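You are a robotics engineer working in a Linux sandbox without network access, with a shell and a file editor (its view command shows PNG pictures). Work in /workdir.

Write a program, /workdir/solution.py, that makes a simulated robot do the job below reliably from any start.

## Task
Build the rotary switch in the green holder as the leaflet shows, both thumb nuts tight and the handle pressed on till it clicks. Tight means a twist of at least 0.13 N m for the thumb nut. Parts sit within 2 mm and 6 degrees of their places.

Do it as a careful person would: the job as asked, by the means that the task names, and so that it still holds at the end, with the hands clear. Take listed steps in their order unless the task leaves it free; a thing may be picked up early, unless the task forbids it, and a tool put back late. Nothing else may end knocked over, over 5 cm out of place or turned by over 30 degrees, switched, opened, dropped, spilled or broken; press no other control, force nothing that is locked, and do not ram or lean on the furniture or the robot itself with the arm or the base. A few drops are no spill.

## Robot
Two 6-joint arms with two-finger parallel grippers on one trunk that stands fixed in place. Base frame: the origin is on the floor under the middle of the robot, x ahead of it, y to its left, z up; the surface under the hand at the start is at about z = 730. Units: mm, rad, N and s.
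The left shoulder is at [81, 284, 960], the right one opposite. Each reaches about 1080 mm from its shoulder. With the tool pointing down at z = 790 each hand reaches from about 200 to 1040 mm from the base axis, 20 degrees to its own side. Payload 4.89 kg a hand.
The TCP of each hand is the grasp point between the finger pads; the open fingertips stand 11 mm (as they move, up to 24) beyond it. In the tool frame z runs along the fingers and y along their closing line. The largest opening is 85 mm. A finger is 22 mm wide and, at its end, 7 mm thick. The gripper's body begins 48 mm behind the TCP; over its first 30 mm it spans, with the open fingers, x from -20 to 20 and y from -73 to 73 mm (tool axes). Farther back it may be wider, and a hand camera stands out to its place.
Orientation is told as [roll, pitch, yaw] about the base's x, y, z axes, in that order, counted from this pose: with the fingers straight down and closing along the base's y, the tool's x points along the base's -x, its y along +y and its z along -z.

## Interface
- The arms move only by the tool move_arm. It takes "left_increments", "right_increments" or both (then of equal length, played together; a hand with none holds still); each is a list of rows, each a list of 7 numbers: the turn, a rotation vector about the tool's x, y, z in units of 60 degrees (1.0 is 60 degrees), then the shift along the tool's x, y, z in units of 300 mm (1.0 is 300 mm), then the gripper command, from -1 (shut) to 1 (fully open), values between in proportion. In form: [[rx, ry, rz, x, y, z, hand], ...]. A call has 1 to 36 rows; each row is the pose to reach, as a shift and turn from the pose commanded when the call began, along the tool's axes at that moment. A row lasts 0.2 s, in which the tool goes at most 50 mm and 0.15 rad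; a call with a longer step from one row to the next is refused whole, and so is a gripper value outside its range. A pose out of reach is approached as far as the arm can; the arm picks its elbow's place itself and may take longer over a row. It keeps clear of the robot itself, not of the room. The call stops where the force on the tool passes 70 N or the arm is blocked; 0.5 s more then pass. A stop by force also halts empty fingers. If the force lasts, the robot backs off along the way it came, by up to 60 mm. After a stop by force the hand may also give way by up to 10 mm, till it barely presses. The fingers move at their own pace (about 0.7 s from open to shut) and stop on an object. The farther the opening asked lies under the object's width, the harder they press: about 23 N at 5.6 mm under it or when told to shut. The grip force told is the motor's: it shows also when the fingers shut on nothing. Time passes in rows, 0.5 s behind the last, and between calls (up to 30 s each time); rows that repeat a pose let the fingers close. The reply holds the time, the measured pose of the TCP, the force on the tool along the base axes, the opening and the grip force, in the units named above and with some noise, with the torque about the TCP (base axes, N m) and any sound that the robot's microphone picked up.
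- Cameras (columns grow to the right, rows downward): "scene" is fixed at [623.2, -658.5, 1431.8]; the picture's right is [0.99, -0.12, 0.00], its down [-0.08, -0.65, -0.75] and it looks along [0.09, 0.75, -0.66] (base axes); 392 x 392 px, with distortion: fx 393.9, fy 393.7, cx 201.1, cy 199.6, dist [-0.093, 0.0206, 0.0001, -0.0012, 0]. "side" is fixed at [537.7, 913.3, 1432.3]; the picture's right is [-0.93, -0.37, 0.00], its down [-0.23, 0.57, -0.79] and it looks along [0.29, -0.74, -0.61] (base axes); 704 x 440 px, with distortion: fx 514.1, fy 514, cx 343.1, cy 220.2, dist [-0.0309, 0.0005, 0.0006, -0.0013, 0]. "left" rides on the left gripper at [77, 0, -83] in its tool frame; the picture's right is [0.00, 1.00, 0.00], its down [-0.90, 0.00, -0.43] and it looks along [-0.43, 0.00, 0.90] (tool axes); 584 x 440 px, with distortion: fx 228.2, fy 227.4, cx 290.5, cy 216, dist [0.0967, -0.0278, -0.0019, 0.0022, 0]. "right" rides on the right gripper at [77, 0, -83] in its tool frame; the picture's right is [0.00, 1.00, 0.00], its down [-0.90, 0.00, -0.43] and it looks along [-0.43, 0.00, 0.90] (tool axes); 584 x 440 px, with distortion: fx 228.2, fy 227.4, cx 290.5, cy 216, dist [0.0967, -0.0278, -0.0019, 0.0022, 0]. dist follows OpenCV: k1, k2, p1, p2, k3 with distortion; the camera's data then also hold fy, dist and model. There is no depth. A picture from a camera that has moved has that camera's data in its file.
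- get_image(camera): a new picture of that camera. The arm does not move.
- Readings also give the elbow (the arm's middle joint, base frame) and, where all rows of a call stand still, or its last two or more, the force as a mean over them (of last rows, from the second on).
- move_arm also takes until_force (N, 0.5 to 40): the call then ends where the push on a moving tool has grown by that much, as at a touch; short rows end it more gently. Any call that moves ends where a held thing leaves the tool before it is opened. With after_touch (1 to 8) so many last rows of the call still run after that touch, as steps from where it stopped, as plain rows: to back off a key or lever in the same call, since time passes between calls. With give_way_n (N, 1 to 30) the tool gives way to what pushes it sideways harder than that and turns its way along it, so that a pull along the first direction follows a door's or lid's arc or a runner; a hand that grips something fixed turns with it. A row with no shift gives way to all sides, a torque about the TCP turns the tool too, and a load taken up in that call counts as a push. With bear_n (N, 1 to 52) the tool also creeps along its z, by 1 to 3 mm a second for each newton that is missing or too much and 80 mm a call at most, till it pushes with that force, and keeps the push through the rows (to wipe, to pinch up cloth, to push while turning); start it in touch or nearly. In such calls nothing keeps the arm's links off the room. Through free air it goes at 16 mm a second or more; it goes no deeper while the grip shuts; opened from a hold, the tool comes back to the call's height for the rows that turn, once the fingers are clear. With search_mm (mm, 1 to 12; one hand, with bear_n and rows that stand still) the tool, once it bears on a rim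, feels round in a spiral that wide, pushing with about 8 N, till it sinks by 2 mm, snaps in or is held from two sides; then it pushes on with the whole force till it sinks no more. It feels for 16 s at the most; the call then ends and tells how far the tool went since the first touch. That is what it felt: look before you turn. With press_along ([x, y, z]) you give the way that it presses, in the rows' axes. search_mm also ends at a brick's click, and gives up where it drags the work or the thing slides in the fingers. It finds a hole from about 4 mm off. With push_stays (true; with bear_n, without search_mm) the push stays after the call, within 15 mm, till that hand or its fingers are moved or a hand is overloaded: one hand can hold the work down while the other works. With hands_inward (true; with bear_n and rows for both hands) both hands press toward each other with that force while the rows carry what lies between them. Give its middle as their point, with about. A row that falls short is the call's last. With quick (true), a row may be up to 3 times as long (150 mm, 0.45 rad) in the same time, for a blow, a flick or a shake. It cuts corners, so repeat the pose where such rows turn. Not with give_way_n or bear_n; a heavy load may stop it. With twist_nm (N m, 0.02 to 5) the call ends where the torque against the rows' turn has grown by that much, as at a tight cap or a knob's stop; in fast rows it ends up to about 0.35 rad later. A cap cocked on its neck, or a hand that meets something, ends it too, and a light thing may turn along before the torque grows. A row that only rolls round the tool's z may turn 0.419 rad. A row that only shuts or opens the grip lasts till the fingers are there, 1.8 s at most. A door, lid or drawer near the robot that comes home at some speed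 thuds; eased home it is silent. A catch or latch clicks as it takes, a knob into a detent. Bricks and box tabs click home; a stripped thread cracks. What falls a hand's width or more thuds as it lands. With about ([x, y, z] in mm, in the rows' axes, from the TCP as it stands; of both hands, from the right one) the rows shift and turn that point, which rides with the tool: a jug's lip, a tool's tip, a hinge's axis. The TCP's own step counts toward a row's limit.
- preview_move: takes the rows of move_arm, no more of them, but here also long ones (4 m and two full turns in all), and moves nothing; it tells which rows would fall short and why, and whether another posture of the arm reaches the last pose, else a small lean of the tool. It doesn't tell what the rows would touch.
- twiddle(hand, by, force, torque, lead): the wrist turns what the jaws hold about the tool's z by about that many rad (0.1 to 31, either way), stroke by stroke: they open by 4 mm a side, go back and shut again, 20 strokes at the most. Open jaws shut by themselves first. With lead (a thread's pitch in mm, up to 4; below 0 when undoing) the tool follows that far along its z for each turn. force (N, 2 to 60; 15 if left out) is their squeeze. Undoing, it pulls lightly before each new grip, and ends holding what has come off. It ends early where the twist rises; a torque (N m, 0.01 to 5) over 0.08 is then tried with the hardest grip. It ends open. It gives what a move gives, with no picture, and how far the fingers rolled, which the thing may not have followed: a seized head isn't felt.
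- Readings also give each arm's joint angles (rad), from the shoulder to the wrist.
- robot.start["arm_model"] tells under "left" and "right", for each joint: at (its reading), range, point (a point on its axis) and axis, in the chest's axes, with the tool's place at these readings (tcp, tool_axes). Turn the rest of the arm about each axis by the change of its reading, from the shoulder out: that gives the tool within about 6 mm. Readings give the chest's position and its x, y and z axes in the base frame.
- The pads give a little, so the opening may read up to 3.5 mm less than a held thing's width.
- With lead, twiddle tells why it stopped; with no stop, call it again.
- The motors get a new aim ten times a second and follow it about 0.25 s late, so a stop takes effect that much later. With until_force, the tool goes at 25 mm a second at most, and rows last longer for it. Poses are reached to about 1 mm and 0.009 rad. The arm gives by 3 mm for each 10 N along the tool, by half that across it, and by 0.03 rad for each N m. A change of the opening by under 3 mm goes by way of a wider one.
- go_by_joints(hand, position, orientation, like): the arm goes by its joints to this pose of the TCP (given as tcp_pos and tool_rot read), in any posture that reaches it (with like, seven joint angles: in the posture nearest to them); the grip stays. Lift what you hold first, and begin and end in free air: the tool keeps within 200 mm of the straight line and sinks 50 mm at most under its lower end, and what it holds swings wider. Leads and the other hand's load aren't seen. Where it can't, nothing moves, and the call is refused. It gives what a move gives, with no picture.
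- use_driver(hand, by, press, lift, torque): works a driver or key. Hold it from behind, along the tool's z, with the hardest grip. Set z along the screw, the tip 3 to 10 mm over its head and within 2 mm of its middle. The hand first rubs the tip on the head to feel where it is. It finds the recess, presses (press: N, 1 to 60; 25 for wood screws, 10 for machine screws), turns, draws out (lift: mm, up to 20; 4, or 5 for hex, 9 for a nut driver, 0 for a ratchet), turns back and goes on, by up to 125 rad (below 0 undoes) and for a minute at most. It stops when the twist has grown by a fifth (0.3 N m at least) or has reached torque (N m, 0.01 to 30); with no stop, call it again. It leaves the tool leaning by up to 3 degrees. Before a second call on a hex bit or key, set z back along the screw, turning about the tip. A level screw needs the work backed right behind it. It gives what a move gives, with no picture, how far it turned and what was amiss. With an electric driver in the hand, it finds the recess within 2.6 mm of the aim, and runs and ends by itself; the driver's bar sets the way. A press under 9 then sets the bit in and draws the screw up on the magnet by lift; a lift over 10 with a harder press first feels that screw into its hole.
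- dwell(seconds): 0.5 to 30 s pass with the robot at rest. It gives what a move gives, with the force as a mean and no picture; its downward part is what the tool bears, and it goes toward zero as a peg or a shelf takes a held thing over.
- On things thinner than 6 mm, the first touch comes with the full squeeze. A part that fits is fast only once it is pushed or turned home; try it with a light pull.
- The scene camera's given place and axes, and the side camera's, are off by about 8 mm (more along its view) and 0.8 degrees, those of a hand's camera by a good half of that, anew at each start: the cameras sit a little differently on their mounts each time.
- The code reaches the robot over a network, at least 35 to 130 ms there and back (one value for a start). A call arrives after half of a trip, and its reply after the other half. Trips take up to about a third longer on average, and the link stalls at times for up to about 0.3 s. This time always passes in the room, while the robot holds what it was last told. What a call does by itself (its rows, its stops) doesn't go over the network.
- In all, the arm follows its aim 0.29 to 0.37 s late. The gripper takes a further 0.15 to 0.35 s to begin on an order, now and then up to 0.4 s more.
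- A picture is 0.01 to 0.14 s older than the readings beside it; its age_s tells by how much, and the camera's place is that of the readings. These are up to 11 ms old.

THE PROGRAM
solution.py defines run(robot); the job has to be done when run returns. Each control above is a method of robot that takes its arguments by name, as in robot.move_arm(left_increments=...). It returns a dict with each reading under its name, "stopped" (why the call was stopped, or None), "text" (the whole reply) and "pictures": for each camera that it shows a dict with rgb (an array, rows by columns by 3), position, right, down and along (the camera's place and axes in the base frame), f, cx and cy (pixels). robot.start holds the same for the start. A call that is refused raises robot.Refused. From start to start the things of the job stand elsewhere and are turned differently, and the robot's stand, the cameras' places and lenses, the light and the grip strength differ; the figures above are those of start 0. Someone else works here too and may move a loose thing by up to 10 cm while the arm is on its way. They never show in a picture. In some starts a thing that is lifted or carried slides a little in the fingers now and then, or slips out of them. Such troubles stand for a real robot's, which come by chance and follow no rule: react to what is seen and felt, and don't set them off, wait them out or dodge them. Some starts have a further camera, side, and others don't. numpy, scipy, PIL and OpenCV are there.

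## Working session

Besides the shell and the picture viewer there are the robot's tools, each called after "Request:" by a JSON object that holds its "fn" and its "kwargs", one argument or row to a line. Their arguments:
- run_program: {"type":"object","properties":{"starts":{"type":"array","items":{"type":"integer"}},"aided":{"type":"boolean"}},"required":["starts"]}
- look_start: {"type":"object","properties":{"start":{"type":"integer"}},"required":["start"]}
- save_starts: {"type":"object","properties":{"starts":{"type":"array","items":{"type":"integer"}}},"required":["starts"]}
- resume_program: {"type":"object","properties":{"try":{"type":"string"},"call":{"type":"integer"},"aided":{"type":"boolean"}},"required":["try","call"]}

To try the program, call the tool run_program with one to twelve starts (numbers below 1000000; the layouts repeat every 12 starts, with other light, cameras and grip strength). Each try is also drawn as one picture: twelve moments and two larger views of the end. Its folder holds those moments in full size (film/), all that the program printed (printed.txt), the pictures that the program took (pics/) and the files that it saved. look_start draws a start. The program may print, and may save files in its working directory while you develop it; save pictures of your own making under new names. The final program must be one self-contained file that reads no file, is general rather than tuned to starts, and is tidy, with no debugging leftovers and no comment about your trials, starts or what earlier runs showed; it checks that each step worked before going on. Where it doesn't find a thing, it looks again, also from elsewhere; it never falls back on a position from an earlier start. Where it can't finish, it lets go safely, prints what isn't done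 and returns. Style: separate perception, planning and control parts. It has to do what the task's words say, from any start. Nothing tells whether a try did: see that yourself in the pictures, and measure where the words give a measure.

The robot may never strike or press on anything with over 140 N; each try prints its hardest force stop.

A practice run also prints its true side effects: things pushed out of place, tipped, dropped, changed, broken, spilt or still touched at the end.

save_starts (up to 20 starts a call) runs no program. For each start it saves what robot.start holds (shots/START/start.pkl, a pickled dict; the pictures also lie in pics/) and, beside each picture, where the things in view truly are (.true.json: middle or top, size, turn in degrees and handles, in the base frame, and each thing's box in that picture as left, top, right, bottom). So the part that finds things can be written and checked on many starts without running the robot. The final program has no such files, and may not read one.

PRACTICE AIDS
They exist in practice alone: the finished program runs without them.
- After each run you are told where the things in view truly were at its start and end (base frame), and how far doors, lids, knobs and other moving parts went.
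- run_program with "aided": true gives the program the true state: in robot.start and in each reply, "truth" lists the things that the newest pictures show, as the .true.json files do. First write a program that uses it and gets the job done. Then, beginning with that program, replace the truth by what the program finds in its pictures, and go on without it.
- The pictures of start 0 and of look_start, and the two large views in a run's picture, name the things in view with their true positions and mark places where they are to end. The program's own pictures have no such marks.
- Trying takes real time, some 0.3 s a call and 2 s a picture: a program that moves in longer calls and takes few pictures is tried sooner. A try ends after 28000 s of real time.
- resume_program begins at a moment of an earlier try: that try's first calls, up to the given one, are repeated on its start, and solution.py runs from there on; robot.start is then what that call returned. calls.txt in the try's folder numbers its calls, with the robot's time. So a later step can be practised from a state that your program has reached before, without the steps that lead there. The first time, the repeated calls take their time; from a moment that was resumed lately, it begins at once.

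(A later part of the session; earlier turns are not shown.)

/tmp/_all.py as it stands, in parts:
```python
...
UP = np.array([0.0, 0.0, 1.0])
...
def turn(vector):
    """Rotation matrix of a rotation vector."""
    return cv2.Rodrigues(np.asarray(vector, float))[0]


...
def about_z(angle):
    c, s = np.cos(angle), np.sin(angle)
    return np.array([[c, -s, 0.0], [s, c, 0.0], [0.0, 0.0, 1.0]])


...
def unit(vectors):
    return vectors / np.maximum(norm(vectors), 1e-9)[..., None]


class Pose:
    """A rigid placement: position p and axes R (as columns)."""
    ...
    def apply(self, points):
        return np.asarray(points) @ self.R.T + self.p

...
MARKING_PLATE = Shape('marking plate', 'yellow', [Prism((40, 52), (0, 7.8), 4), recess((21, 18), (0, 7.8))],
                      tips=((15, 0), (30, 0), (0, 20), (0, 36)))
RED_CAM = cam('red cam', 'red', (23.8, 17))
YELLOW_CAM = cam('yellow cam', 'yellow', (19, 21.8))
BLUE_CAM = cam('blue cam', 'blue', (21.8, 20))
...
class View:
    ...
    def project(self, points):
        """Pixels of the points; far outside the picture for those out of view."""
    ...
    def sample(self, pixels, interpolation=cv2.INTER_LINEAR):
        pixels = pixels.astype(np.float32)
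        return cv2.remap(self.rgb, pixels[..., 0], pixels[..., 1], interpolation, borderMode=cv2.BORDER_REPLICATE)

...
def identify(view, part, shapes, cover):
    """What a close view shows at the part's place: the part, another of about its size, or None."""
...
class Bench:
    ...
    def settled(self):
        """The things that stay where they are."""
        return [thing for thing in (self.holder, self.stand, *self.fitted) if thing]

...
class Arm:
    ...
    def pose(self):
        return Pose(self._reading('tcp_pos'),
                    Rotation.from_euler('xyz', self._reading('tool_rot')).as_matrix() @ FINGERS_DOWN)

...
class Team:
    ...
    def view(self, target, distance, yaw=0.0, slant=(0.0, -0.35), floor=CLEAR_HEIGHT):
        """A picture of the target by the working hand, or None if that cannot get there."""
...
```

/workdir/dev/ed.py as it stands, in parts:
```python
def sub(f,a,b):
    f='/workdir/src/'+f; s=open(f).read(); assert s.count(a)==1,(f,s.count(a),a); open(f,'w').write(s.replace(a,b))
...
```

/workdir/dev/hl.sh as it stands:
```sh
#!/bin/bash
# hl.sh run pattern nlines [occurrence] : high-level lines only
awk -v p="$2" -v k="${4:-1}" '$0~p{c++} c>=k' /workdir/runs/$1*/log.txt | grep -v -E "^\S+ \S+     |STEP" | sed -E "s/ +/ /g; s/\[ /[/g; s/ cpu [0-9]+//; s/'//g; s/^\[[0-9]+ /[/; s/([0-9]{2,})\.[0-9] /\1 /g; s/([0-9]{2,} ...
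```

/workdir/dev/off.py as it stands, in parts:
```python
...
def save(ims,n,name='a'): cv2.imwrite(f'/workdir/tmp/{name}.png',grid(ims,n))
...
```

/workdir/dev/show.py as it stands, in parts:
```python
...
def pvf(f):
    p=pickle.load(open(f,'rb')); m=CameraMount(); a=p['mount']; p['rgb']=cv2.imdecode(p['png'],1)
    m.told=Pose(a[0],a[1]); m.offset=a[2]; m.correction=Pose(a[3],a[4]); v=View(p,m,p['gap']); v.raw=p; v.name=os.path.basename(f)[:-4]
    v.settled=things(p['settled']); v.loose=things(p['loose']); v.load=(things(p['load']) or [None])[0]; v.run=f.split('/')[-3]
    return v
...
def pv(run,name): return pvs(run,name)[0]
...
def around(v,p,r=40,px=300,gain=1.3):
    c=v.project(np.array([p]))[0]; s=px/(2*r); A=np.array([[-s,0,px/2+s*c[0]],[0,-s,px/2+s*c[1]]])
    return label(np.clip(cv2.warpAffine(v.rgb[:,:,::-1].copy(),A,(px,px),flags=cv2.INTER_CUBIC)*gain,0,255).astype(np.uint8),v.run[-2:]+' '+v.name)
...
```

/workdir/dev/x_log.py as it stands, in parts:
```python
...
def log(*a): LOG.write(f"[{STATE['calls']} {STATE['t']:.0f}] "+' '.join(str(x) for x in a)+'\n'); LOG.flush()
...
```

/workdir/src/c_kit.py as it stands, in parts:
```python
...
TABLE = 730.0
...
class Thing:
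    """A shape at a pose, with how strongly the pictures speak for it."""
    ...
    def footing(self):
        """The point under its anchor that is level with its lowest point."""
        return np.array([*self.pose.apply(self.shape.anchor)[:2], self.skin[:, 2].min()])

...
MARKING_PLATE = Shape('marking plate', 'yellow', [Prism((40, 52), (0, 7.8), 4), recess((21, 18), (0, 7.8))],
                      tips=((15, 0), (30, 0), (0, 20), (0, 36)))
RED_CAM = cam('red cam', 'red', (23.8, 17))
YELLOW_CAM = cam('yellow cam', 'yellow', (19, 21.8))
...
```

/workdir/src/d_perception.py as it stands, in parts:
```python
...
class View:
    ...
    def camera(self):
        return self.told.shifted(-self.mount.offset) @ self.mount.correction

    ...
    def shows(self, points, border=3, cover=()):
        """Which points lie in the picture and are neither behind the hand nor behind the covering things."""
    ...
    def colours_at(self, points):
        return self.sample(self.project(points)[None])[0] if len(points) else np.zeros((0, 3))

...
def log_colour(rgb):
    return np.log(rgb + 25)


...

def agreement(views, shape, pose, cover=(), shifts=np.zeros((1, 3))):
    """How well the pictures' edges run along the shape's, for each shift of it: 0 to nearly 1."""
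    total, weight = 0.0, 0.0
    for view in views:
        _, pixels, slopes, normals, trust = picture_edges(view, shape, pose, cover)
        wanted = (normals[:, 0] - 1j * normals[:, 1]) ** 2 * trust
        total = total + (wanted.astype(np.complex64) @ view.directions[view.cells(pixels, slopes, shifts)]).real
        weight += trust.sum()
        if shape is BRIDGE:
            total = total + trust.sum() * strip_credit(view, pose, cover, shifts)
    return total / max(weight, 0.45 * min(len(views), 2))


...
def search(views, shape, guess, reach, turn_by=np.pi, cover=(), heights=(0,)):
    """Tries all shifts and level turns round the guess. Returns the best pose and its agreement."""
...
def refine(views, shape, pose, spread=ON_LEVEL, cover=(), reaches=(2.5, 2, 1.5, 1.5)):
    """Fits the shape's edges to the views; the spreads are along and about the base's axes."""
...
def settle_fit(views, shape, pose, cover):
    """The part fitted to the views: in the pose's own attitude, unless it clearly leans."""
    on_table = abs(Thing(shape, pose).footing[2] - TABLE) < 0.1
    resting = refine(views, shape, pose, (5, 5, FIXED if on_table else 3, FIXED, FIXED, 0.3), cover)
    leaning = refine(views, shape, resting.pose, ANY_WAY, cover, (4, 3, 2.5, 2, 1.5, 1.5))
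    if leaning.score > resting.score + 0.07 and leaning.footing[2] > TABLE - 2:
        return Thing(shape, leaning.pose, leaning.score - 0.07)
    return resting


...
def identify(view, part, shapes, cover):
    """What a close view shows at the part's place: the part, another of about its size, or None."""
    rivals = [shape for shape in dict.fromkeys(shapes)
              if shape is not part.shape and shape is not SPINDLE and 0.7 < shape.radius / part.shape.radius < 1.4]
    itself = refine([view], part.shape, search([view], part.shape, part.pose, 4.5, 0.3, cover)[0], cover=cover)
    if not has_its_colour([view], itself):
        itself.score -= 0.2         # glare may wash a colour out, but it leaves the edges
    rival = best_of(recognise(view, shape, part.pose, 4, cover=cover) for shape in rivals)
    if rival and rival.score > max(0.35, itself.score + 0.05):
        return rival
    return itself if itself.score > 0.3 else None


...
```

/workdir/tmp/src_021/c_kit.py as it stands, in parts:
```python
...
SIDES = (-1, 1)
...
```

```bash
cd /workdir/src; cat f_planning.py; sed -n 290,310p d_perception.py
```

```text
# ======================================================================================
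# Planning
# ======================================================================================

CLEAR_HEIGHT = TABLE + 115      # over everything that stands on the table
CARRYING_HEIGHT = TABLE + 30    # over the loose parts
PARKING = {'left': Pose((420, 470, 1050), FINGERS_DOWN), 'right': Pose((420, -470, 1050), FINGERS_DOWN)}
HALF_TURN = Pose(R=about_z(np.pi))
RELEASE = 6.0                   # how much wider than a fitted part the fingers open
NUT_SWEEP = 1.7                 # a longer stroke would bring a finger to the spindle


def line_of_poses(start, goal, yaws, shift, angle):
    """Poses from start (left out) to goal, at most shift and angle apart; yaws are both ends' yaws."""
    leans = [yaw_and_lean(p.R)[1] for p in (start, goal)]
    swing = np.hypot(yaws[1] - yaws[0], norm(leans[1] - leans[0])) * 1.05
    count = max(1, int(np.ceil(max(norm(goal.p - start.p) / shift, swing / angle))))
    return [Pose(start.p + (goal.p - start.p) * t,
                 tool_axes(yaws[0] + (yaws[1] - yaws[0]) * t, leans[0] + (leans[1] - leans[0]) * t))
            for t in np.arange(1, count + 1) / count]


def clearance(tool, gap, points, load=None):
    """The least distance from the hand and its load (a Thing in the tool frame) to any of the points."""
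    local = tool.local(points)
    local = local[(np.abs(local[:, 0]) < 130) & (np.abs(local[:, 1]) < 110) & (local[:, 2] < 130)]
    room = box_distance(load.pose.local(local), load.shape.box[None]) if load else 40.0
    local[:, 1] = np.abs(local[:, 1])
    return min(room, box_distance(local[local[:, 2] < 50], hand_boxes(gap)))


def lowest_point(tool, gap, load=None):
    corners = [(x, s * y, z) for box in hand_boxes(gap) for x, y, z in product(*box.T) for s in SIDES]
    if load:
        corners += list(load.pose.apply(list(product(*load.shape.box.T))))
    return tool.apply(corners)[:, 2].min()


def nearby(points, pose, distance=230):
    return points[norm((points - pose.p)[:, :2]) < distance]


def viewing_pose(kinematics, target, distance, obstacles, yaw, slant, floor):
    """A tool pose that shows the target at the given slant (x, y) from the camera's axis, or None.

    Of the poses that are in reach and clear, it is the one nearest to upright and to the given yaw and distance.
    """
    direction = CAMERA_IN_TOOL.R @ unit(np.array([*slant, 1.0]))
    outward = unit((target - kinematics.shoulder)[:2])
    options = sorted(product(np.arange(0, 0.8, 0.1), np.radians(np.arange(-180, 180, 20)), (0, 25, 50, 80)),
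                     key=lambda o: 4 * o[0] + abs(o[1]) / 2 + o[2] / 120)
    for lean, change, farther in options:
        axes = tool_axes(yaw + change, outward * lean)
        pose = Pose(target - axes @ (CAMERA_IN_TOOL.p + direction * (distance + farther)), axes)
        pose = pose.raised(max(0.0, floor - lowest_point(pose, FULL_GAP)))
        if (kinematics.reaches(pose) and kinematics.stretch(pose) < 0.98
                and clearance(pose, FULL_GAP, obstacles) > 22):
            return pose
    return None


def route(kinematics, start, goal, gap, obstacles, floor, load=None):
    """Poses from straight over start to straight over goal that clear all in between, or None.

    A load is carried no higher than it has to be. Where the straight way is shut, the hand draws back first.
    """
    ends = [(pose, clearance(pose, gap, obstacles, load)) for pose in (start, goal)]

    def safe_height(pose):
        margin = min(10.0, *(room + distance_between(pose, end) / 3 - 0.5 for end, room in ends))
        rise = floor - lowest_point(pose, gap, load)
        near = nearby(obstacles, pose)
        heights = pose.p[2] + (rise if load else max(rise, 0.0)) + np.arange(0, 200, 10)
        return next((z for z in heights if clearance(pose.at_height(z), gap, near, load) >= max(margin, 0.5)), 2000)

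    for back_first, back_last in ((0, 0), (60, 0), (0, 60), (70, 70), (140, 0), (0, 140), (150, 150)):
        corners = [start, start.shifted((-back_first, 0, 0)), goal.shifted((-back_last, 0, 0)), goal]
        poses = [start]
        for a, b in zip(corners, corners[1:]):
            poses += line_of_poses(a, b, [kinematics.unwound_yaw(a), kinematics.unwound_yaw(b)], 22.0, 0.13)
        heights = np.array([safe_height(pose) for pose in poses])
        heights[[0, -1]] = np.maximum(heights[[0, -1]], (start.p[2], goal.p[2]))
        heights = np.max([heights, np.r_[heights[1:], 0], np.r_[0, heights[:-1]]], 0)
        poses = [pose.at_height(z) for pose, z in zip(poses, heights)]
        if kinematics.reaches(*poses):
            return poses
    return None


@dataclass(eq=False)
class Hold:
    """The tool's pose in a part's frame, and the part's width between the fingers."""
    tool: Pose
    width: float
    cost: float = 0.0


@dataclass
class Pick:
    """One way of taking a part."""
    side: str
    hold: Hold
    source: Pose        # the part, turned to the one of its like poses that the hold refers to
    opening: float
    cost: float


@dataclass
class Transfer:
    """A part, its pick and where it then goes: to its seat (final) or to a handier place on the table."""
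    part: Thing
    pick: Pick
    target: Pose
    final: bool


def like_poses(shape, pose):
    """The poses in which a part looks the same."""
    count = 2 if shape.symmetry else 12
    return [pose @ Pose(R=about_z(2 * np.pi * k / count)) for k in range(count)]


def pinch(tips, skin):
    """What fingers whose tips' middle has this pose take of a part: its width, its middle, and how deep they bite."""
    x, y, z = tips.local(skin).T
    depth = np.minimum(11 - np.abs(x), -z)
    between = y[depth > -1.5]
    if not len(between):
        return 0.0, 0.0, 0.0
    width, middle = np.ptp(between), (between.min() + between.max()) / 2
    return width, middle, min(depth[side * (y - middle) > width / 2 - 0.5].max() for side in SIDES)


def regular_holds(shape, grips, pitches):
    """Yields the holds that these grips give at these pitches, save those that would slip off."""
    for (rank, grip), pitch in product(enumerate(grips), pitches):
        tool = grip.hold(pitch)
        bite = pinch(tool @ Pose(UP * fingertip(grip.width)), shape.skin)[2]
        if bite > 4:
            yield Hold(tool, grip.width, 2 * rank + 15 * abs(pitch) + 3 * max(5 - bite, 0))


def free_holds(part, anyhow):
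    """Yields holds for a part however it lies: at its anchor and along its own level axes, or anyhow."""
    shape, axes, skin = part.shape, part.pose.R, part.skin
    lines = axes.T if shape.symmetry else [axes[:, 2], unit(np.cross(axes[:, 2], UP + (1e-3, 0, 0)))]
    lines = [(line, 0) for line in lines if abs(line[2]) < 0.4]
    if anyhow:
        lines += [(about_z(angle)[:, 0], 8) for angle in np.arange(0, np.pi, np.pi / 8)]
    anchor, floor, top = part.pose.apply(shape.anchor), skin[:, 2].min(), skin[:, 2].max()
    levels = [floor + 1.2, floor + 4, floor + 7] + [top - 20] * int(top - floor > 30)
    for (line, surcharge), sign, pitch in product(lines, SIDES, np.linspace(-0.8, 0.8, 9)):
        down = unit(line * line[2] - UP)
        frame = np.c_[np.cross(sign * line, down), sign * line, down]
        tool, extent = frame @ turn((0, pitch, 0)), (skin - anchor) @ frame[:, 0]
        offsets = np.arange(extent.min() - 6, extent.max() + 7, 4) if anyhow else range(-12, 13, 3)
        for offset, level in product(offsets, levels):
            tips = Pose(anchor + frame[:, 0] * offset, tool).at_height(level + 11 * abs(np.sin(pitch)))
            width, middle, bite = pinch(tips, skin)
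            if bite > 2.8 and 5 < width < FULL_GAP - 7:
                pose = part.pose.inverse() @ tips @ Pose((0, middle, -fingertip(width)))
                yield Hold(pose, width, surcharge + 2 * abs(pitch) + abs(offset) / 8 + max(6 - bite, 0) ** 1.5
                           + (level - floor) / 10)


def release_pose(shape, hold):
    """How a held part is best let go over the origin, and what that costs.

    The hand pitches so that the part comes as near upright as it can (the spindle: flat) and has least to fall.
    """
    in_hand, options = hold.tool.inverse(), []
    upright = np.clip(np.arctan2(in_hand.R[0, 2], -in_hand.R[2, 2]), -0.8, 0.8)
    for pitch in (upright, *np.arange(-4, 5) * 0.2):
        tool = Pose(R=FINGERS_DOWN @ turn((0, pitch, 0)))
        part = Thing(shape, tool @ in_hand)
        drop = max(part.footing[2] - lowest_point(tool, hold.width) + 0.5, 0.0)
        tilt = abs(part.pose.tilt - QUARTER) if shape is SPINDLE else part.pose.tilt
        pose = part.pose.shifted(UP * drop - part.footing)
        options.append((pose.spun(-pose.yaw if tilt < 0.1 else 0.0, np.zeros(3)), 12 * tilt + 0.6 * drop))
    return min(options, key=lambda option: option[1])


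def reach_in(shape, hold):
    """How far the fingers reach past the nearest point of a part that they hold."""
    return fingertip(hold.width) - hold.tool.local(shape.skin)[:, 2].min()


def hover_pose(shape, source, hold):
    """Where the hand waits and looks before it takes a part: drawn back along its fingers."""
    return source @ hold.tool @ Pose((0, 0, -reach_in(shape, hold) - 24))


def lift_height(shape):
    return 26.0 if shape is SPINDLE else 14.0


class TransferPlanner:
    """Chooses the arm and the hold for a part, and a stop on the table if no one hold does it all."""

    def __init__(self, kinematics, bench):
        self.kinematics, self.bench = kinematics, bench
        self.busy_side = None

    def plan(self, steps, busy_side):
        """The next transfer toward the first of the steps; None if none of its parts can be taken."""
        self.busy_side = busy_side
        return next(filter(None, self._transfers(steps)), None)

    def resting_place(self, side, shape, hold, near):
        """Where and how a held part can be let go, or None."""
        obstacles, release = self.bench.obstacles(), release_pose(shape, hold)[0]
        return next((place @ release for place in self._free_places(shape, near, obstacles)
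                     if self._can_put_down(side, Thing(shape, place @ release), hold, obstacles)), None)

    def _transfers(self, steps):
        """Yields transfers, or None for those that cannot be done, the most pressing first."""
        step, loose = steps[0], self.bench.loose
        seatings = self._regular_seatings(step)
        parts = [part for part in loose if part.shape is step.shape]
        for part in parts:
            if part.in_line_with(self.bench.seat(step)):
                yield self._push_on(part, seatings)
        if step.shape is SPINDLE:
            yield from (self._to_seat_as_it_lies(part, step) for part in parts if not part.is_upright)
        yield from (self._to_table(part) for part in loose if not part.is_upright)
        yield from (self._rescue(part, steps) for part in loose if part.is_upright)
        yield from (self._to_seat(part, seatings, self.bench.obstacles(part)) for part in parts if part.is_upright)
        yield from (self._to_table(part, seatings) for part in parts if part.is_upright)
        yield from (self._to_table(part, anyhow=True) for part in parts)
        for part in parts:
            yield from (self._to_table(other) for other in things_near(loose, part.middle, 25 + part.shape.radius)
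                        if other is not part)

    def _strain(self, side, *poses):
        """A cost for poses near the arm's limits; None if one is beyond them or near the other hand."""
        kinematics = self.kinematics[side]
        other = next(pose for name, pose in PARKING.items() if name != side)
        stretch = max(map(kinematics.stretch, poses))
        if stretch > 0.988 or not kinematics.reaches(*poses) or min(distance_between(p, other) for p in poses) < 270:
            return None
        return 100 * max(stretch - 0.96, 0) + 0.2 * max(abs(kinematics.roll(pose)) for pose in poses)

    def _seatings(self, step, holds):
        """For each side and hold with which the part can be fitted: the cost and the seat."""
        seat, seatings = self.bench.seat(step), {}
        obstacles = nearby(np.concatenate([self.bench.surroundings(), *(thing.skin for thing in self.bench.settled),
                                           *(part.skin for part in self.bench.loose if part.is_upright)]), seat)
        if step.shape is NUT:
            seat = seat @ Pose(R=about_z(NUT_SWEEP / 2))
        for hold, pose in product(holds, (seat, seat @ HALF_TURN)):
            tool = pose @ hold.tool
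            way = [tool.raised(z) for z in np.linspace(0, step.waiting_height - step.seat.p[2] + 8, 8)]
            if step.shape is NUT:
                way.append(tool @ Pose(R=about_z(NUT_SWEEP)))
            if tool.R[2, 2] > -np.cos(0.85) or any(clearance(at, hold.width + extra, obstacles) < 0.5
                                                   for at in way for extra in (0, RELEASE)):
                continue
            for side in self.kinematics:
                strain = self._strain(side, *way)
                if strain is not None and strain < seatings.get((side, hold), (np.inf,))[0]:
                    seatings[side, hold] = strain, pose
        return seatings

    def _regular_seatings(self, step):
        most = {NUT: 0, SPINDLE: 7}.get(step.shape, 2)
        pitches = np.arange(-most, most + 1) / 10
        return self._seatings(step, regular_holds(step.shape, FITTING_GRIPS[step.shape], pitches))

    def _picks(self, part, ways, obstacles, free=False):
        """Yields the picks that are in reach and clear; ways are pairs of a side and a hold.

        Free holds refer to the part just as it lies, and make do with less room.
        """
        obstacles, own = nearby(obstacles, part.pose, 330), part.skin
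        least_room = 3.0 if part.is_upright and not free else 0.3
        for (side, hold), source in product(ways, [part.pose] if free else like_poses(part.shape, part.pose)):
            tool, hover = source @ hold.tool, hover_pose(part.shape, source, hold)
            strain = self._strain(side, tool, hover, tool.raised(lift_height(part.shape) + 12))
            if strain is None or lowest_point(tool, hold.width) < TABLE + 1:
                continue
            way = [tool.shifted((hover.p - tool.p) * share) for share in (0.0, 0.3, 0.65, 1.0)]
            for extra in (22, 14, 8, 5):
                opening = min(hold.width + extra, FULL_GAP)
                room = min(clearance(pose, opening, obstacles) for pose in way)
                if room >= least_room + extra / 8 and clearance(tool, opening, own) >= 1.5:
                    cost = strain + hold.cost + (22 - extra) / 8 + max(10 - room, 0) / 3
                    yield Pick(side, hold, source, opening, cost + 0.7 * (side != self.busy_side))
                    break

    def _to_seat(self, part, seatings, obstacles, free=False):
        options = [(pick, *seatings[pick.side, pick.hold]) for pick in self._picks(part, seatings, obstacles, free)]
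        if not options:
            return None
        pick, _, seat = min(options, key=lambda option: option[0].cost + option[1])
        return Transfer(part, pick, seat, True)

    def _to_seat_as_it_lies(self, part, step):
        return self._to_seat(part, self._seatings(step, free_holds(part, False)), self.bench.obstacles(part), True)

    def _push_on(self, part, seatings):
        """A transfer that takes a part in line with its seat as if it had been brought there."""
        if not seatings:
            return None
        (side, hold), (_, seat) = min(seatings.items(), key=lambda item: item[0][1].cost + item[1][0])
        return Transfer(part, Pick(side, hold, Pose(part.pose.p, seat.R), hold.width + RELEASE, 0.0), seat, True)

    def _rescue(self, part, steps):
        """A transfer that takes a part away before the growing stack shuts it in; None if there is no need."""
        last = max((index for index, step in enumerate(steps) if step.shape is part.shape), default=0)
        if last == 0 or part.shape is SPINDLE or distance_between(part.pose, self.bench.holder.pose) > 160:
            return None
        stack = [Thing(step.shape, self.bench.seat(step)) for step in steps[:last]]
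        later = np.concatenate([self.bench.surroundings(), *(thing.skin for thing in self.bench.settled + stack)])
        if any(self._shifting_picks(part, later)):
            return None
        return self._to_table(part, self._regular_seatings(steps[last]), later)

    def _free_places(self, shape, near, obstacles):
        """Poses on the open table before the holder, the handiest first.

        A leaning hand needs room from tall things, and a place where the like has been tried before comes late.
        """
        holder = self.bench.holder.pose
        places = holder.p + [(x, y, 0) for x in range(-250, -60, 20) for y in range(-300, 301, 20)]

        def room_from(points, most):
            points = np.reshape(points, (-1, 3))
            return np.array([norm((points - place)[:, :2]).min(initial=most) for place in places])

        room = room_from([*obstacles, *self.bench.specks], 55 + shape.radius) - shape.radius
        tried = [part.middle for part in self.bench.gone if part.shape is shape and not part.is_upright]
        costs = (norm(places - near.p) + norm(places - holder.p) - 6 * room - 3 * room_from(tried, 60)
                 - 3 * room_from(obstacles[obstacles[:, 2] > TABLE + 40], 160))
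        spots = spread_out([Pose(places[index]) for index in np.argsort(costs) if room[index] > 20], 35)
        return [Pose.upright(*spot.p, holder.yaw + k * np.pi / 4) for spot in spots for k in (0, 4, 2, 6, 1, 3, 5, 7)]

    def _can_put_down(self, side, part, hold, obstacles):
        tool, load = part.pose @ hold.tool, Thing(part.shape, hold.tool.inverse())
        strain = self._strain(side, tool, tool.raised(50), tool.shifted(-tool.R[:, 2] * 45))
        return (strain is not None and strain < 2
                and clearance(tool, min(hold.width + 14, FULL_GAP), obstacles, load) > 6)

    def _shifting_picks(self, part, obstacles, anyhow=False):
        """Yields picks for moving a part on the table, the best first."""
        if part.pose.tilt < 0.35 and part.shape is not SPINDLE and not anyhow:
            holds = regular_holds(part.shape, shifting_grips(part.shape), np.arange(-5, 6) * 0.16)
            yield from self._picks(part, [(side, hold) for hold in sorted(holds, key=lambda hold: hold.cost)
                                          for side in self.kinematics], obstacles)
        if anyhow or not part.is_upright:
            holds = [Hold(hold.tool, hold.width, hold.cost + release_pose(part.shape, hold)[1])
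                     for hold in free_holds(part, anyhow)]
            yield from self._picks(part, [(side, hold) for hold in sorted(holds, key=lambda hold: hold.cost)
                                          for side in self.kinematics], obstacles, True)

    def _to_table(self, part, seatings=None, later=(), anyhow=False):
        """A transfer to the open table; with seatings, to where the part can go on among the later obstacles."""
        if part.shape is SPINDLE and part.is_upright:
            return None
        obstacles = self.bench.obstacles(part)
        later = np.concatenate([obstacles, np.reshape(later, (-1, 3))])
        picks = sorted(islice(self._shifting_picks(part, obstacles, anyhow), 24), key=lambda pick: pick.cost)[:6]
        releases = [release_pose(part.shape, pick.hold)[0] for pick in picks]

        def stop_at(place):
            return next((Transfer(part, pick, place @ release, False) for pick, release in zip(picks, releases)
                         if self._can_put_down(pick.side, Thing(part.shape, place @ release), pick.hold, obstacles)),
                        None)

        stops = map(stop_at, self._free_places(part.shape, part.pose, obstacles))
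        return next((stop for stop in islice(filter(None, stops), 150)
                     if seatings is None or self._to_seat(Thing(part.shape, stop.target), seatings, later)), None)
    'yellow': ((-0.15, 0.4, 50), (0.55, 3.0, 255)),
    'brass': ((-0.15, 0.25, 10), (0.7, 3.0, 255)),
    'blue': ((-2.0, -1.5, 20), (-0.08, -0.17, 255)),
    'green': ((-1.0, -0.1, 20), (0.03, 0.6, 255)),
    'contact': ((-0.15, -0.12, 40), (0.38, 0.75, 255)),
    'ivory': ((-0.18, -0.18, 70), (0.3, 0.4, 255)),
    'black': ((-0.2, -0.25, 0), (0.25, 0.3, 150)),
    'any': ((-3.0, -3.0, 0), (3.0, 3.0, 255))}


def is_colour(rgb, name):
    logs = np.log(rgb + 8)
    values = np.stack([logs[..., 0] - logs[..., 1], logs[..., 1] - logs[..., 2], rgb[..., 1]], -1)
    low, high = COLOUR_BOUNDS[name]
    return ((values >= low) & (values <= high)).all(-1)


def has_its_colour(views, thing, cover=()):
    points = thing.pose.apply(thing.shape.face if thing.pose.tilt < 0.5 else thing.shape.girdle)
    colours = np.concatenate([view.colours_at(points[view.shows(points, cover=cover)]) for view in views])
    return len(colours) > 0.2 * len(points) and bool(is_colour(np.median(colours, 0), thing.shape.colour))
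```

```bash
cd /workdir/dev; cat > t_tmp.py <<'E'
from show import *
ims=[]
def at(run,name,p,r,px=250): 
    v=pv(run,name); return around(v,np.array(p,float) if p is not None else v.settled[0].pose.p+(0,0,88),r=r,px=px,gain=1.1)
ims+= [at('026_start8007','099',None,70),at('026_start8007','101',None,70)]
for n in ('049','050','051','052'): ims.append(at('021_start3010',n,(1001.6,-29.7,735.4),28))
for n in ('165','166','167','168','169'): ims.append(at('021_start5012',n,(770.9,-157.7,735.4),30))
for run,nm,sh in (('021_start3010','*redcam_look_at',RED_CAM),('021_start5012','*bluecam_look_at',BLUE_CAM),('030_start11013','*redcam_look_at',RED_CAM),('030_start11013','*bluecam_look_at',BLUE_CAM),('030_start11013','*yellowcam_look_at',YELLOW_CAM)):
    v=pvf(sorted(glob.glob(f'/workdir/runs/{run}/v/{nm}.pkl'))[0]); t=[x for x in v.loose if x.shape is sh][0]; ims.append(around(v,t.middle,r=32,px=250,gain=1.1))
save(ims,6)
E
python t_tmp.py; ./hl.sh 026_start8007 "STEP marking" 14
```

```text
[1440] TAKE marking plate [876 89 733] yaw 105 tilt 0 sc 0.75 left w 40 open 48 lean [0 -0.] cost 4.9
[1446] SEEN (marking plate, [-0.34 0.34 -0 ] [-0 -0 0.2], 0.77)
[1454] PUT [600 154 730 ] yaw 90 tilt 0 True
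[1454] TROUBLE the marking plate left the fingers
[1458] RECOVER
[1461] SEARCH marking plate [760 117 844 ] yaw -157 tilt 0 sc 1.00
[1486] FALLEN 1 [marking plate [576 124 733] yaw 146 tilt 0 sc 0.71]
[1521] EXAMINE marking plate [576 124 733] yaw 146 tilt 0 sc 0.71 -> marking plate [576 124 733] yaw 146 tilt 0 sc 0.70
[1521] FOUND marking plate [576 124 733] yaw 146 tilt 0 sc 0.70 merit 0.70
[1521] TAKE marking plate [576 124 733] yaw 146 tilt 0 sc 0.70 left w 52 open 74 lean [-0 0.] cost 0.1
[1531] SEEN (marking plate, [0.27 0.29 0 ] [0 0 -0.04], 0.73)
[1557] PLACED marking plate [-0.52 -0.11 -0.08] [-0.1 -0.34 0 ] 0.75
[1557] TAKE handle [585 -137 742] yaw 37 tilt 0 sc 0.61 left w 13 open 35 lean [0 -0.] cost 0.3
[1564] SEEN (handle, [0.67 0.38 0 ] [-0 0 -1.17], 0.55)
```

View /workdir/tmp/a.png

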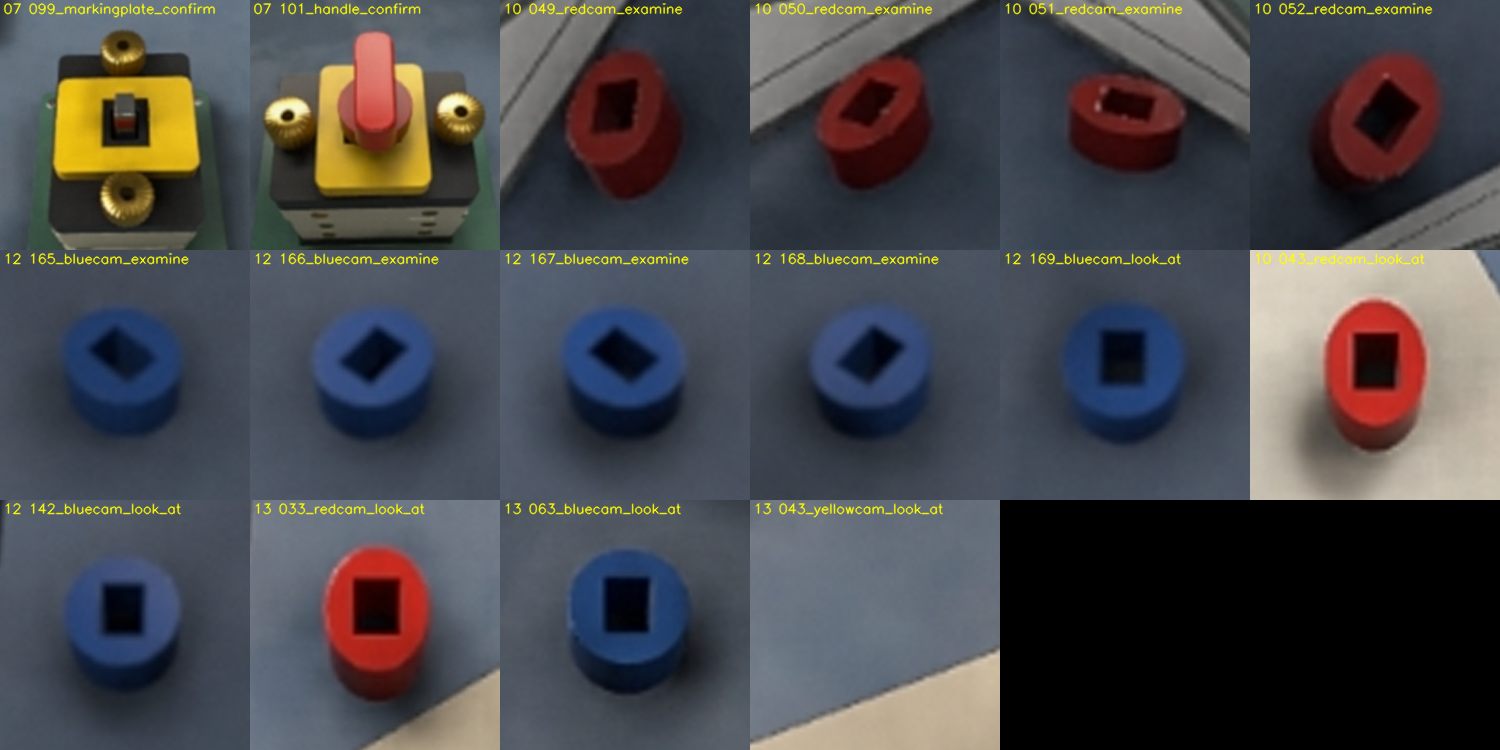

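```bash
cd /workdir/dev; cat > t_tmp.py <<'E'
from show import *
acc=[]
for f in sorted(glob.glob('/workdir/runs/03*/v/*markingplate_look_at.pkl')):
    v=pvf(f); t=[x for x in v.loose if x.shape is MARKING_PLATE]
    if not t: continue
    t=identify(v,t[0],[],v.settled)
    if not t or t.score<.6: continue
    x,y=np.meshgrid(np.arange(-25,25,.1),np.arange(-30,30,.1))
    P=t.pose.apply(np.stack([x,y,np.full_like(x,7.8)],-1))
    acc.append(v.sample(v.project(P),cv2.INTER_CUBIC))
m=np.mean(acc,0); m=(m+m[::-1,::-1])/2
g=np.log(m[...,1]+25)
print(len(acc))
print('x profile y=0',np.c_[x[300,370:430:3],g[300,370:430:3]].T.round(2))
print('y profile x=0',np.c_[y[430:550:5,250],g[430:550:5,250]].T.round(2))
ix=250+np.argmin(g[300,380:430])+130; print('bar',x[0,ix]); print(np.c_[y[300:380:5,0],g[300:380:5,ix]].T.round(2))
cv2.imwrite('/workdir/tmp/a.png',m[...,::-1])
E
python t_tmp.py
```

```text
19
x profile y=0 [[12.   12.3  12.6  12.9  13.2  13.5  13.8  14.1  14.4  14.7  15.   15.3  15.6  15.9  16.2  16.5  16.8  17.1  17.4  17.7 ]
 [ 5.22  5.22  5.22  5.22  5.21  5.16  5.06  4.89  4.7   4.56  4.57  4.71  4.9   5.06  5.16  5.21  5.22  5.22  5.22  5.22]]
y profile x=0 [[13.   13.5  14.   14.5  15.   15.5  16.   16.5  17.   17.5  18.   18.5  19.   19.5  20.   20.5  21.   21.5  22.   22.5  23.   23.5  24.   24.5 ]
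 [ 5.2   5.2   5.2   5.21  5.2   5.15  4.95  4.78  4.93  5.14  5.21  5.21  5.21  5.21  5.21  5.21  5.22  5.18  5.03  4.79  4.87  5.11  5.2   5.22]]
bar 14.800000000000566
[[0.   0.5  1.   1.5  2.   2.5  3.   3.5  4.   4.5  5.   5.5  6.   6.5  7.   7.5 ]
 [4.55 4.54 4.55 4.55 4.55 4.54 4.54 4.57 4.71 4.97 5.16 5.22 5.22 5.22 5.22 5.22]][ WARN:0@7.364] global loadsave.cpp:1063 imwrite_ Unsupported depth image for selected encoder is fallbacked to CV_8U.
```

View /workdir/tmp/a.png

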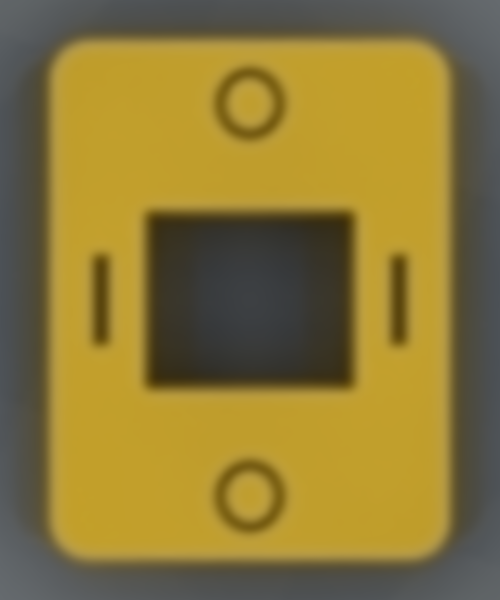

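```bash
cd /workdir/dev; cp -r ../src ../tmp/src_030; cat ed.py; cat > t_ed.py <<'E'
from ed import *
sub('c_kit.py',"""                      tips=((15, 0), (30, 0), (0, 20), (0, 36)))
""","""                      tips=((15, 0), (30, 0), (90, 0), (0, 20), (0, 36), (0, 90)))
PRINTED_MARKS = np.array([*product((-15.5, -14.2, 14.2, 15.5), (-3, -1, 1, 3), [7.8]),       # two bars and two rings
                          *(about_z(k + 0.5) @ (3.1, 0, 7.8) + (0, s * 19.6, 0) for k in range(6) for s in SIDES)])
""")
sub('d_perception.py',"""def agreement(views""","""def ink(view, pose, cover):
    \"\"\"How far a view speaks for (over 0) or against printed marks on the top of a marking plate in this pose.\"\"\"
    aside = np.where(np.abs(PRINTED_MARKS[:, :1]) > 10, (0, 10, 0), (10, 0, 0)) * np.sign(PRINTED_MARKS)
    marks, plain = pose.apply(PRINTED_MARKS), pose.apply(PRINTED_MARKS + aside)
    facing = unit(view.camera.p - marks) @ pose.R[:, 2]
    keep = (facing > 0.25) & view.shows(marks, cover=cover) & view.shows(plain, cover=cover)
    darkening = log_colour(view.colours_at(plain[keep])) - log_colour(view.colours_at(marks[keep]))
    return float((np.clip(darkening[:, 1], -0.3, 0.3) - 0.06) @ facing[keep] ** 2)


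def right_way_round(views, thing, cover):
    \"\"\"The sighting, turned over if need be: the marking plate's faces differ in nothing but the marks.\"\"\"
    if thing.shape is not MARKING_PLATE:
        return thing
    poses = thing.pose, thing.pose @ Pose(UP * thing.shape.height, turn((np.pi, 0, 0)))
    return Thing(thing.shape, max(poses, key=lambda pose: sum(ink(view, pose, cover) for view in views)), thing.score)


def agreement(views""")
sub('d_perception.py',"""    if leaning.score > resting.score + 0.07 and leaning.footing[2] > TABLE - 2:
        return Thing(shape, leaning.pose, leaning.score - 0.07)
    return resting
""","""    if leaning.score > resting.score + 0.07 and leaning.footing[2] > TABLE - 2:
        resting = Thing(shape, leaning.pose, leaning.score - 0.07)
    return right_way_round(views, resting, cover)
""")
sub('d_perception.py',"""    return itself if itself.score > 0.3 else None
""","""    return right_way_round([view], itself, cover) if itself.score > 0.3 else None
""")
E
python t_ed.py; python build.py x_log; cat off.py | head -20; cat > t_tmp.py <<'E'
from show import *
import collections
res=collections.defaultdict(list)
def raw(view,pose):
    aside = np.where(np.abs(PRINTED_MARKS[:, :1]) > 10, (0, 10, 0), (10, 0, 0)) * np.sign(PRINTED_MARKS)
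    marks, plain = pose.apply(PRINTED_MARKS), pose.apply(PRINTED_MARKS + aside)
    if not view.shows(marks).all(): return None
    d=log_colour(view.colours_at(plain)) - log_colour(view.colours_at(marks))
    return np.clip(d[:,1],-.3,.3).mean()
for f in sorted(glob.glob('/workdir/runs/*/v/*markingplate_look_at.pkl')+glob.glob('/workdir/runs/*/v/*markingplate_examine.pkl')):
    try: v=pvf(f)
    except Exception as e: continue
    t=[x for x in v.loose if x.shape is MARKING_PLATE]
    if not t: continue
    t=refine([v],MARKING_PLATE,search([v],MARKING_PLATE,t[0].pose,4.5,.3)[0])
    if t.score<.5: continue
    r=raw(v,t.pose)
    if r is not None: res[v.name.split('_')[-1]].append((round(float(r),3),v.run,v.name[:3],round(ink(v,t.pose,()),2)))
for k,L in res.items():
    L.sort(); print(k,len(L),L[:9],L[len(L)//2],L[-1])
E
python t_tmp.py
```

```text
def sub(f,a,b):
    f='/workdir/src/'+f; s=open(f).read(); assert s.count(a)==1,(f,s.count(a),a); open(f,'w').write(s.replace(a,b))
def between(f,a,b,new):
    """replaces from the start of a up to (not including) b"""
    f='/workdir/src/'+f; s=open(f).read(); assert s.count(a)==1,(f,s.count(a),a); i=s.index(a); j=s.index(b,i+1) if b else len(s)
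    open(f,'w').write(s[:i]+new+s[j:])
2547 lines
import sys; sys.path.insert(0,'/workdir/dev')
from lib import *
from truth import truth,holder_of
from sheet import grid
import time
def load(i,f=None):
    D=pickle.load(open(f or f'/workdir/data/s{i}.pkl','rb')); M={s:CameraMount() for s in ('left','right')}; V={}
    for n,p in D.items():
        side='left' if 'left' in n else 'right' if 'right' in n else p.get('side')
        V[n]=View(p,M[side],p['gap']) if side else View(p)
        V[n].side=side; V[n].raw=p
    for s in M:
        vs=[v for n,v in V.items() if v.side==s and n.startswith('cal')]
        if vs: M[s].match_readings(vs,[Pose(v.raw['tcp'],v.raw['R']) for v in vs])
    return V,M
def calibrated(i):
    V,M=load(i); C=pickle.load(open('/workdir/data/cal.pkl','rb'))[i]
    for s in M: M[s].correction=Pose(*C[s][0])
    return V,M,Pose(*C['left'][1])
def overlay(v,items,px=300,gain=1.4,cover=(),pad=1.3,dots=True):
at 78 [(0.003, '026_start8007', '098', -1.18), (0.236, '019_start43', '082', 3.71), (0.241, '022_start6003', '093', 3.85), (0.245, '022_start6008', '083', 3.53), (0.248, '022_start6005', '078', 3.67), (0.248, '028_start10013', '081', 3.79), (0.249, '026_start8012', '162', 3.72), (0.25, '030_start11011', '138', 3.71), (0.251, '022_start6008', '094', 3.94)] (0.277, '022_start6002', '087', 4.48) (0.3, '026_start8013', '088', 4.9)
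examine 51 [(-0.01, '026_start8007', '094', -1.21), (-0.004, '026_start8007', '096', -1.13), (-0.003, '026_start8007', '097', -1.11), (-0.001, '026_start8007', '095', -1.07), (0.114, '030_start11009', '119', 0.86), (0.202, '030_start11009', '116', 2.37), (0.202, '030_start11009', '118', 2.35), (0.207, '026_start8006', '102', 2.69), (0.217, '022_start6008', '091', 2.83)] (0.266, '030_start11006', '174', 3.59) (0.297, '028_start10012', '085', 4.41)
```

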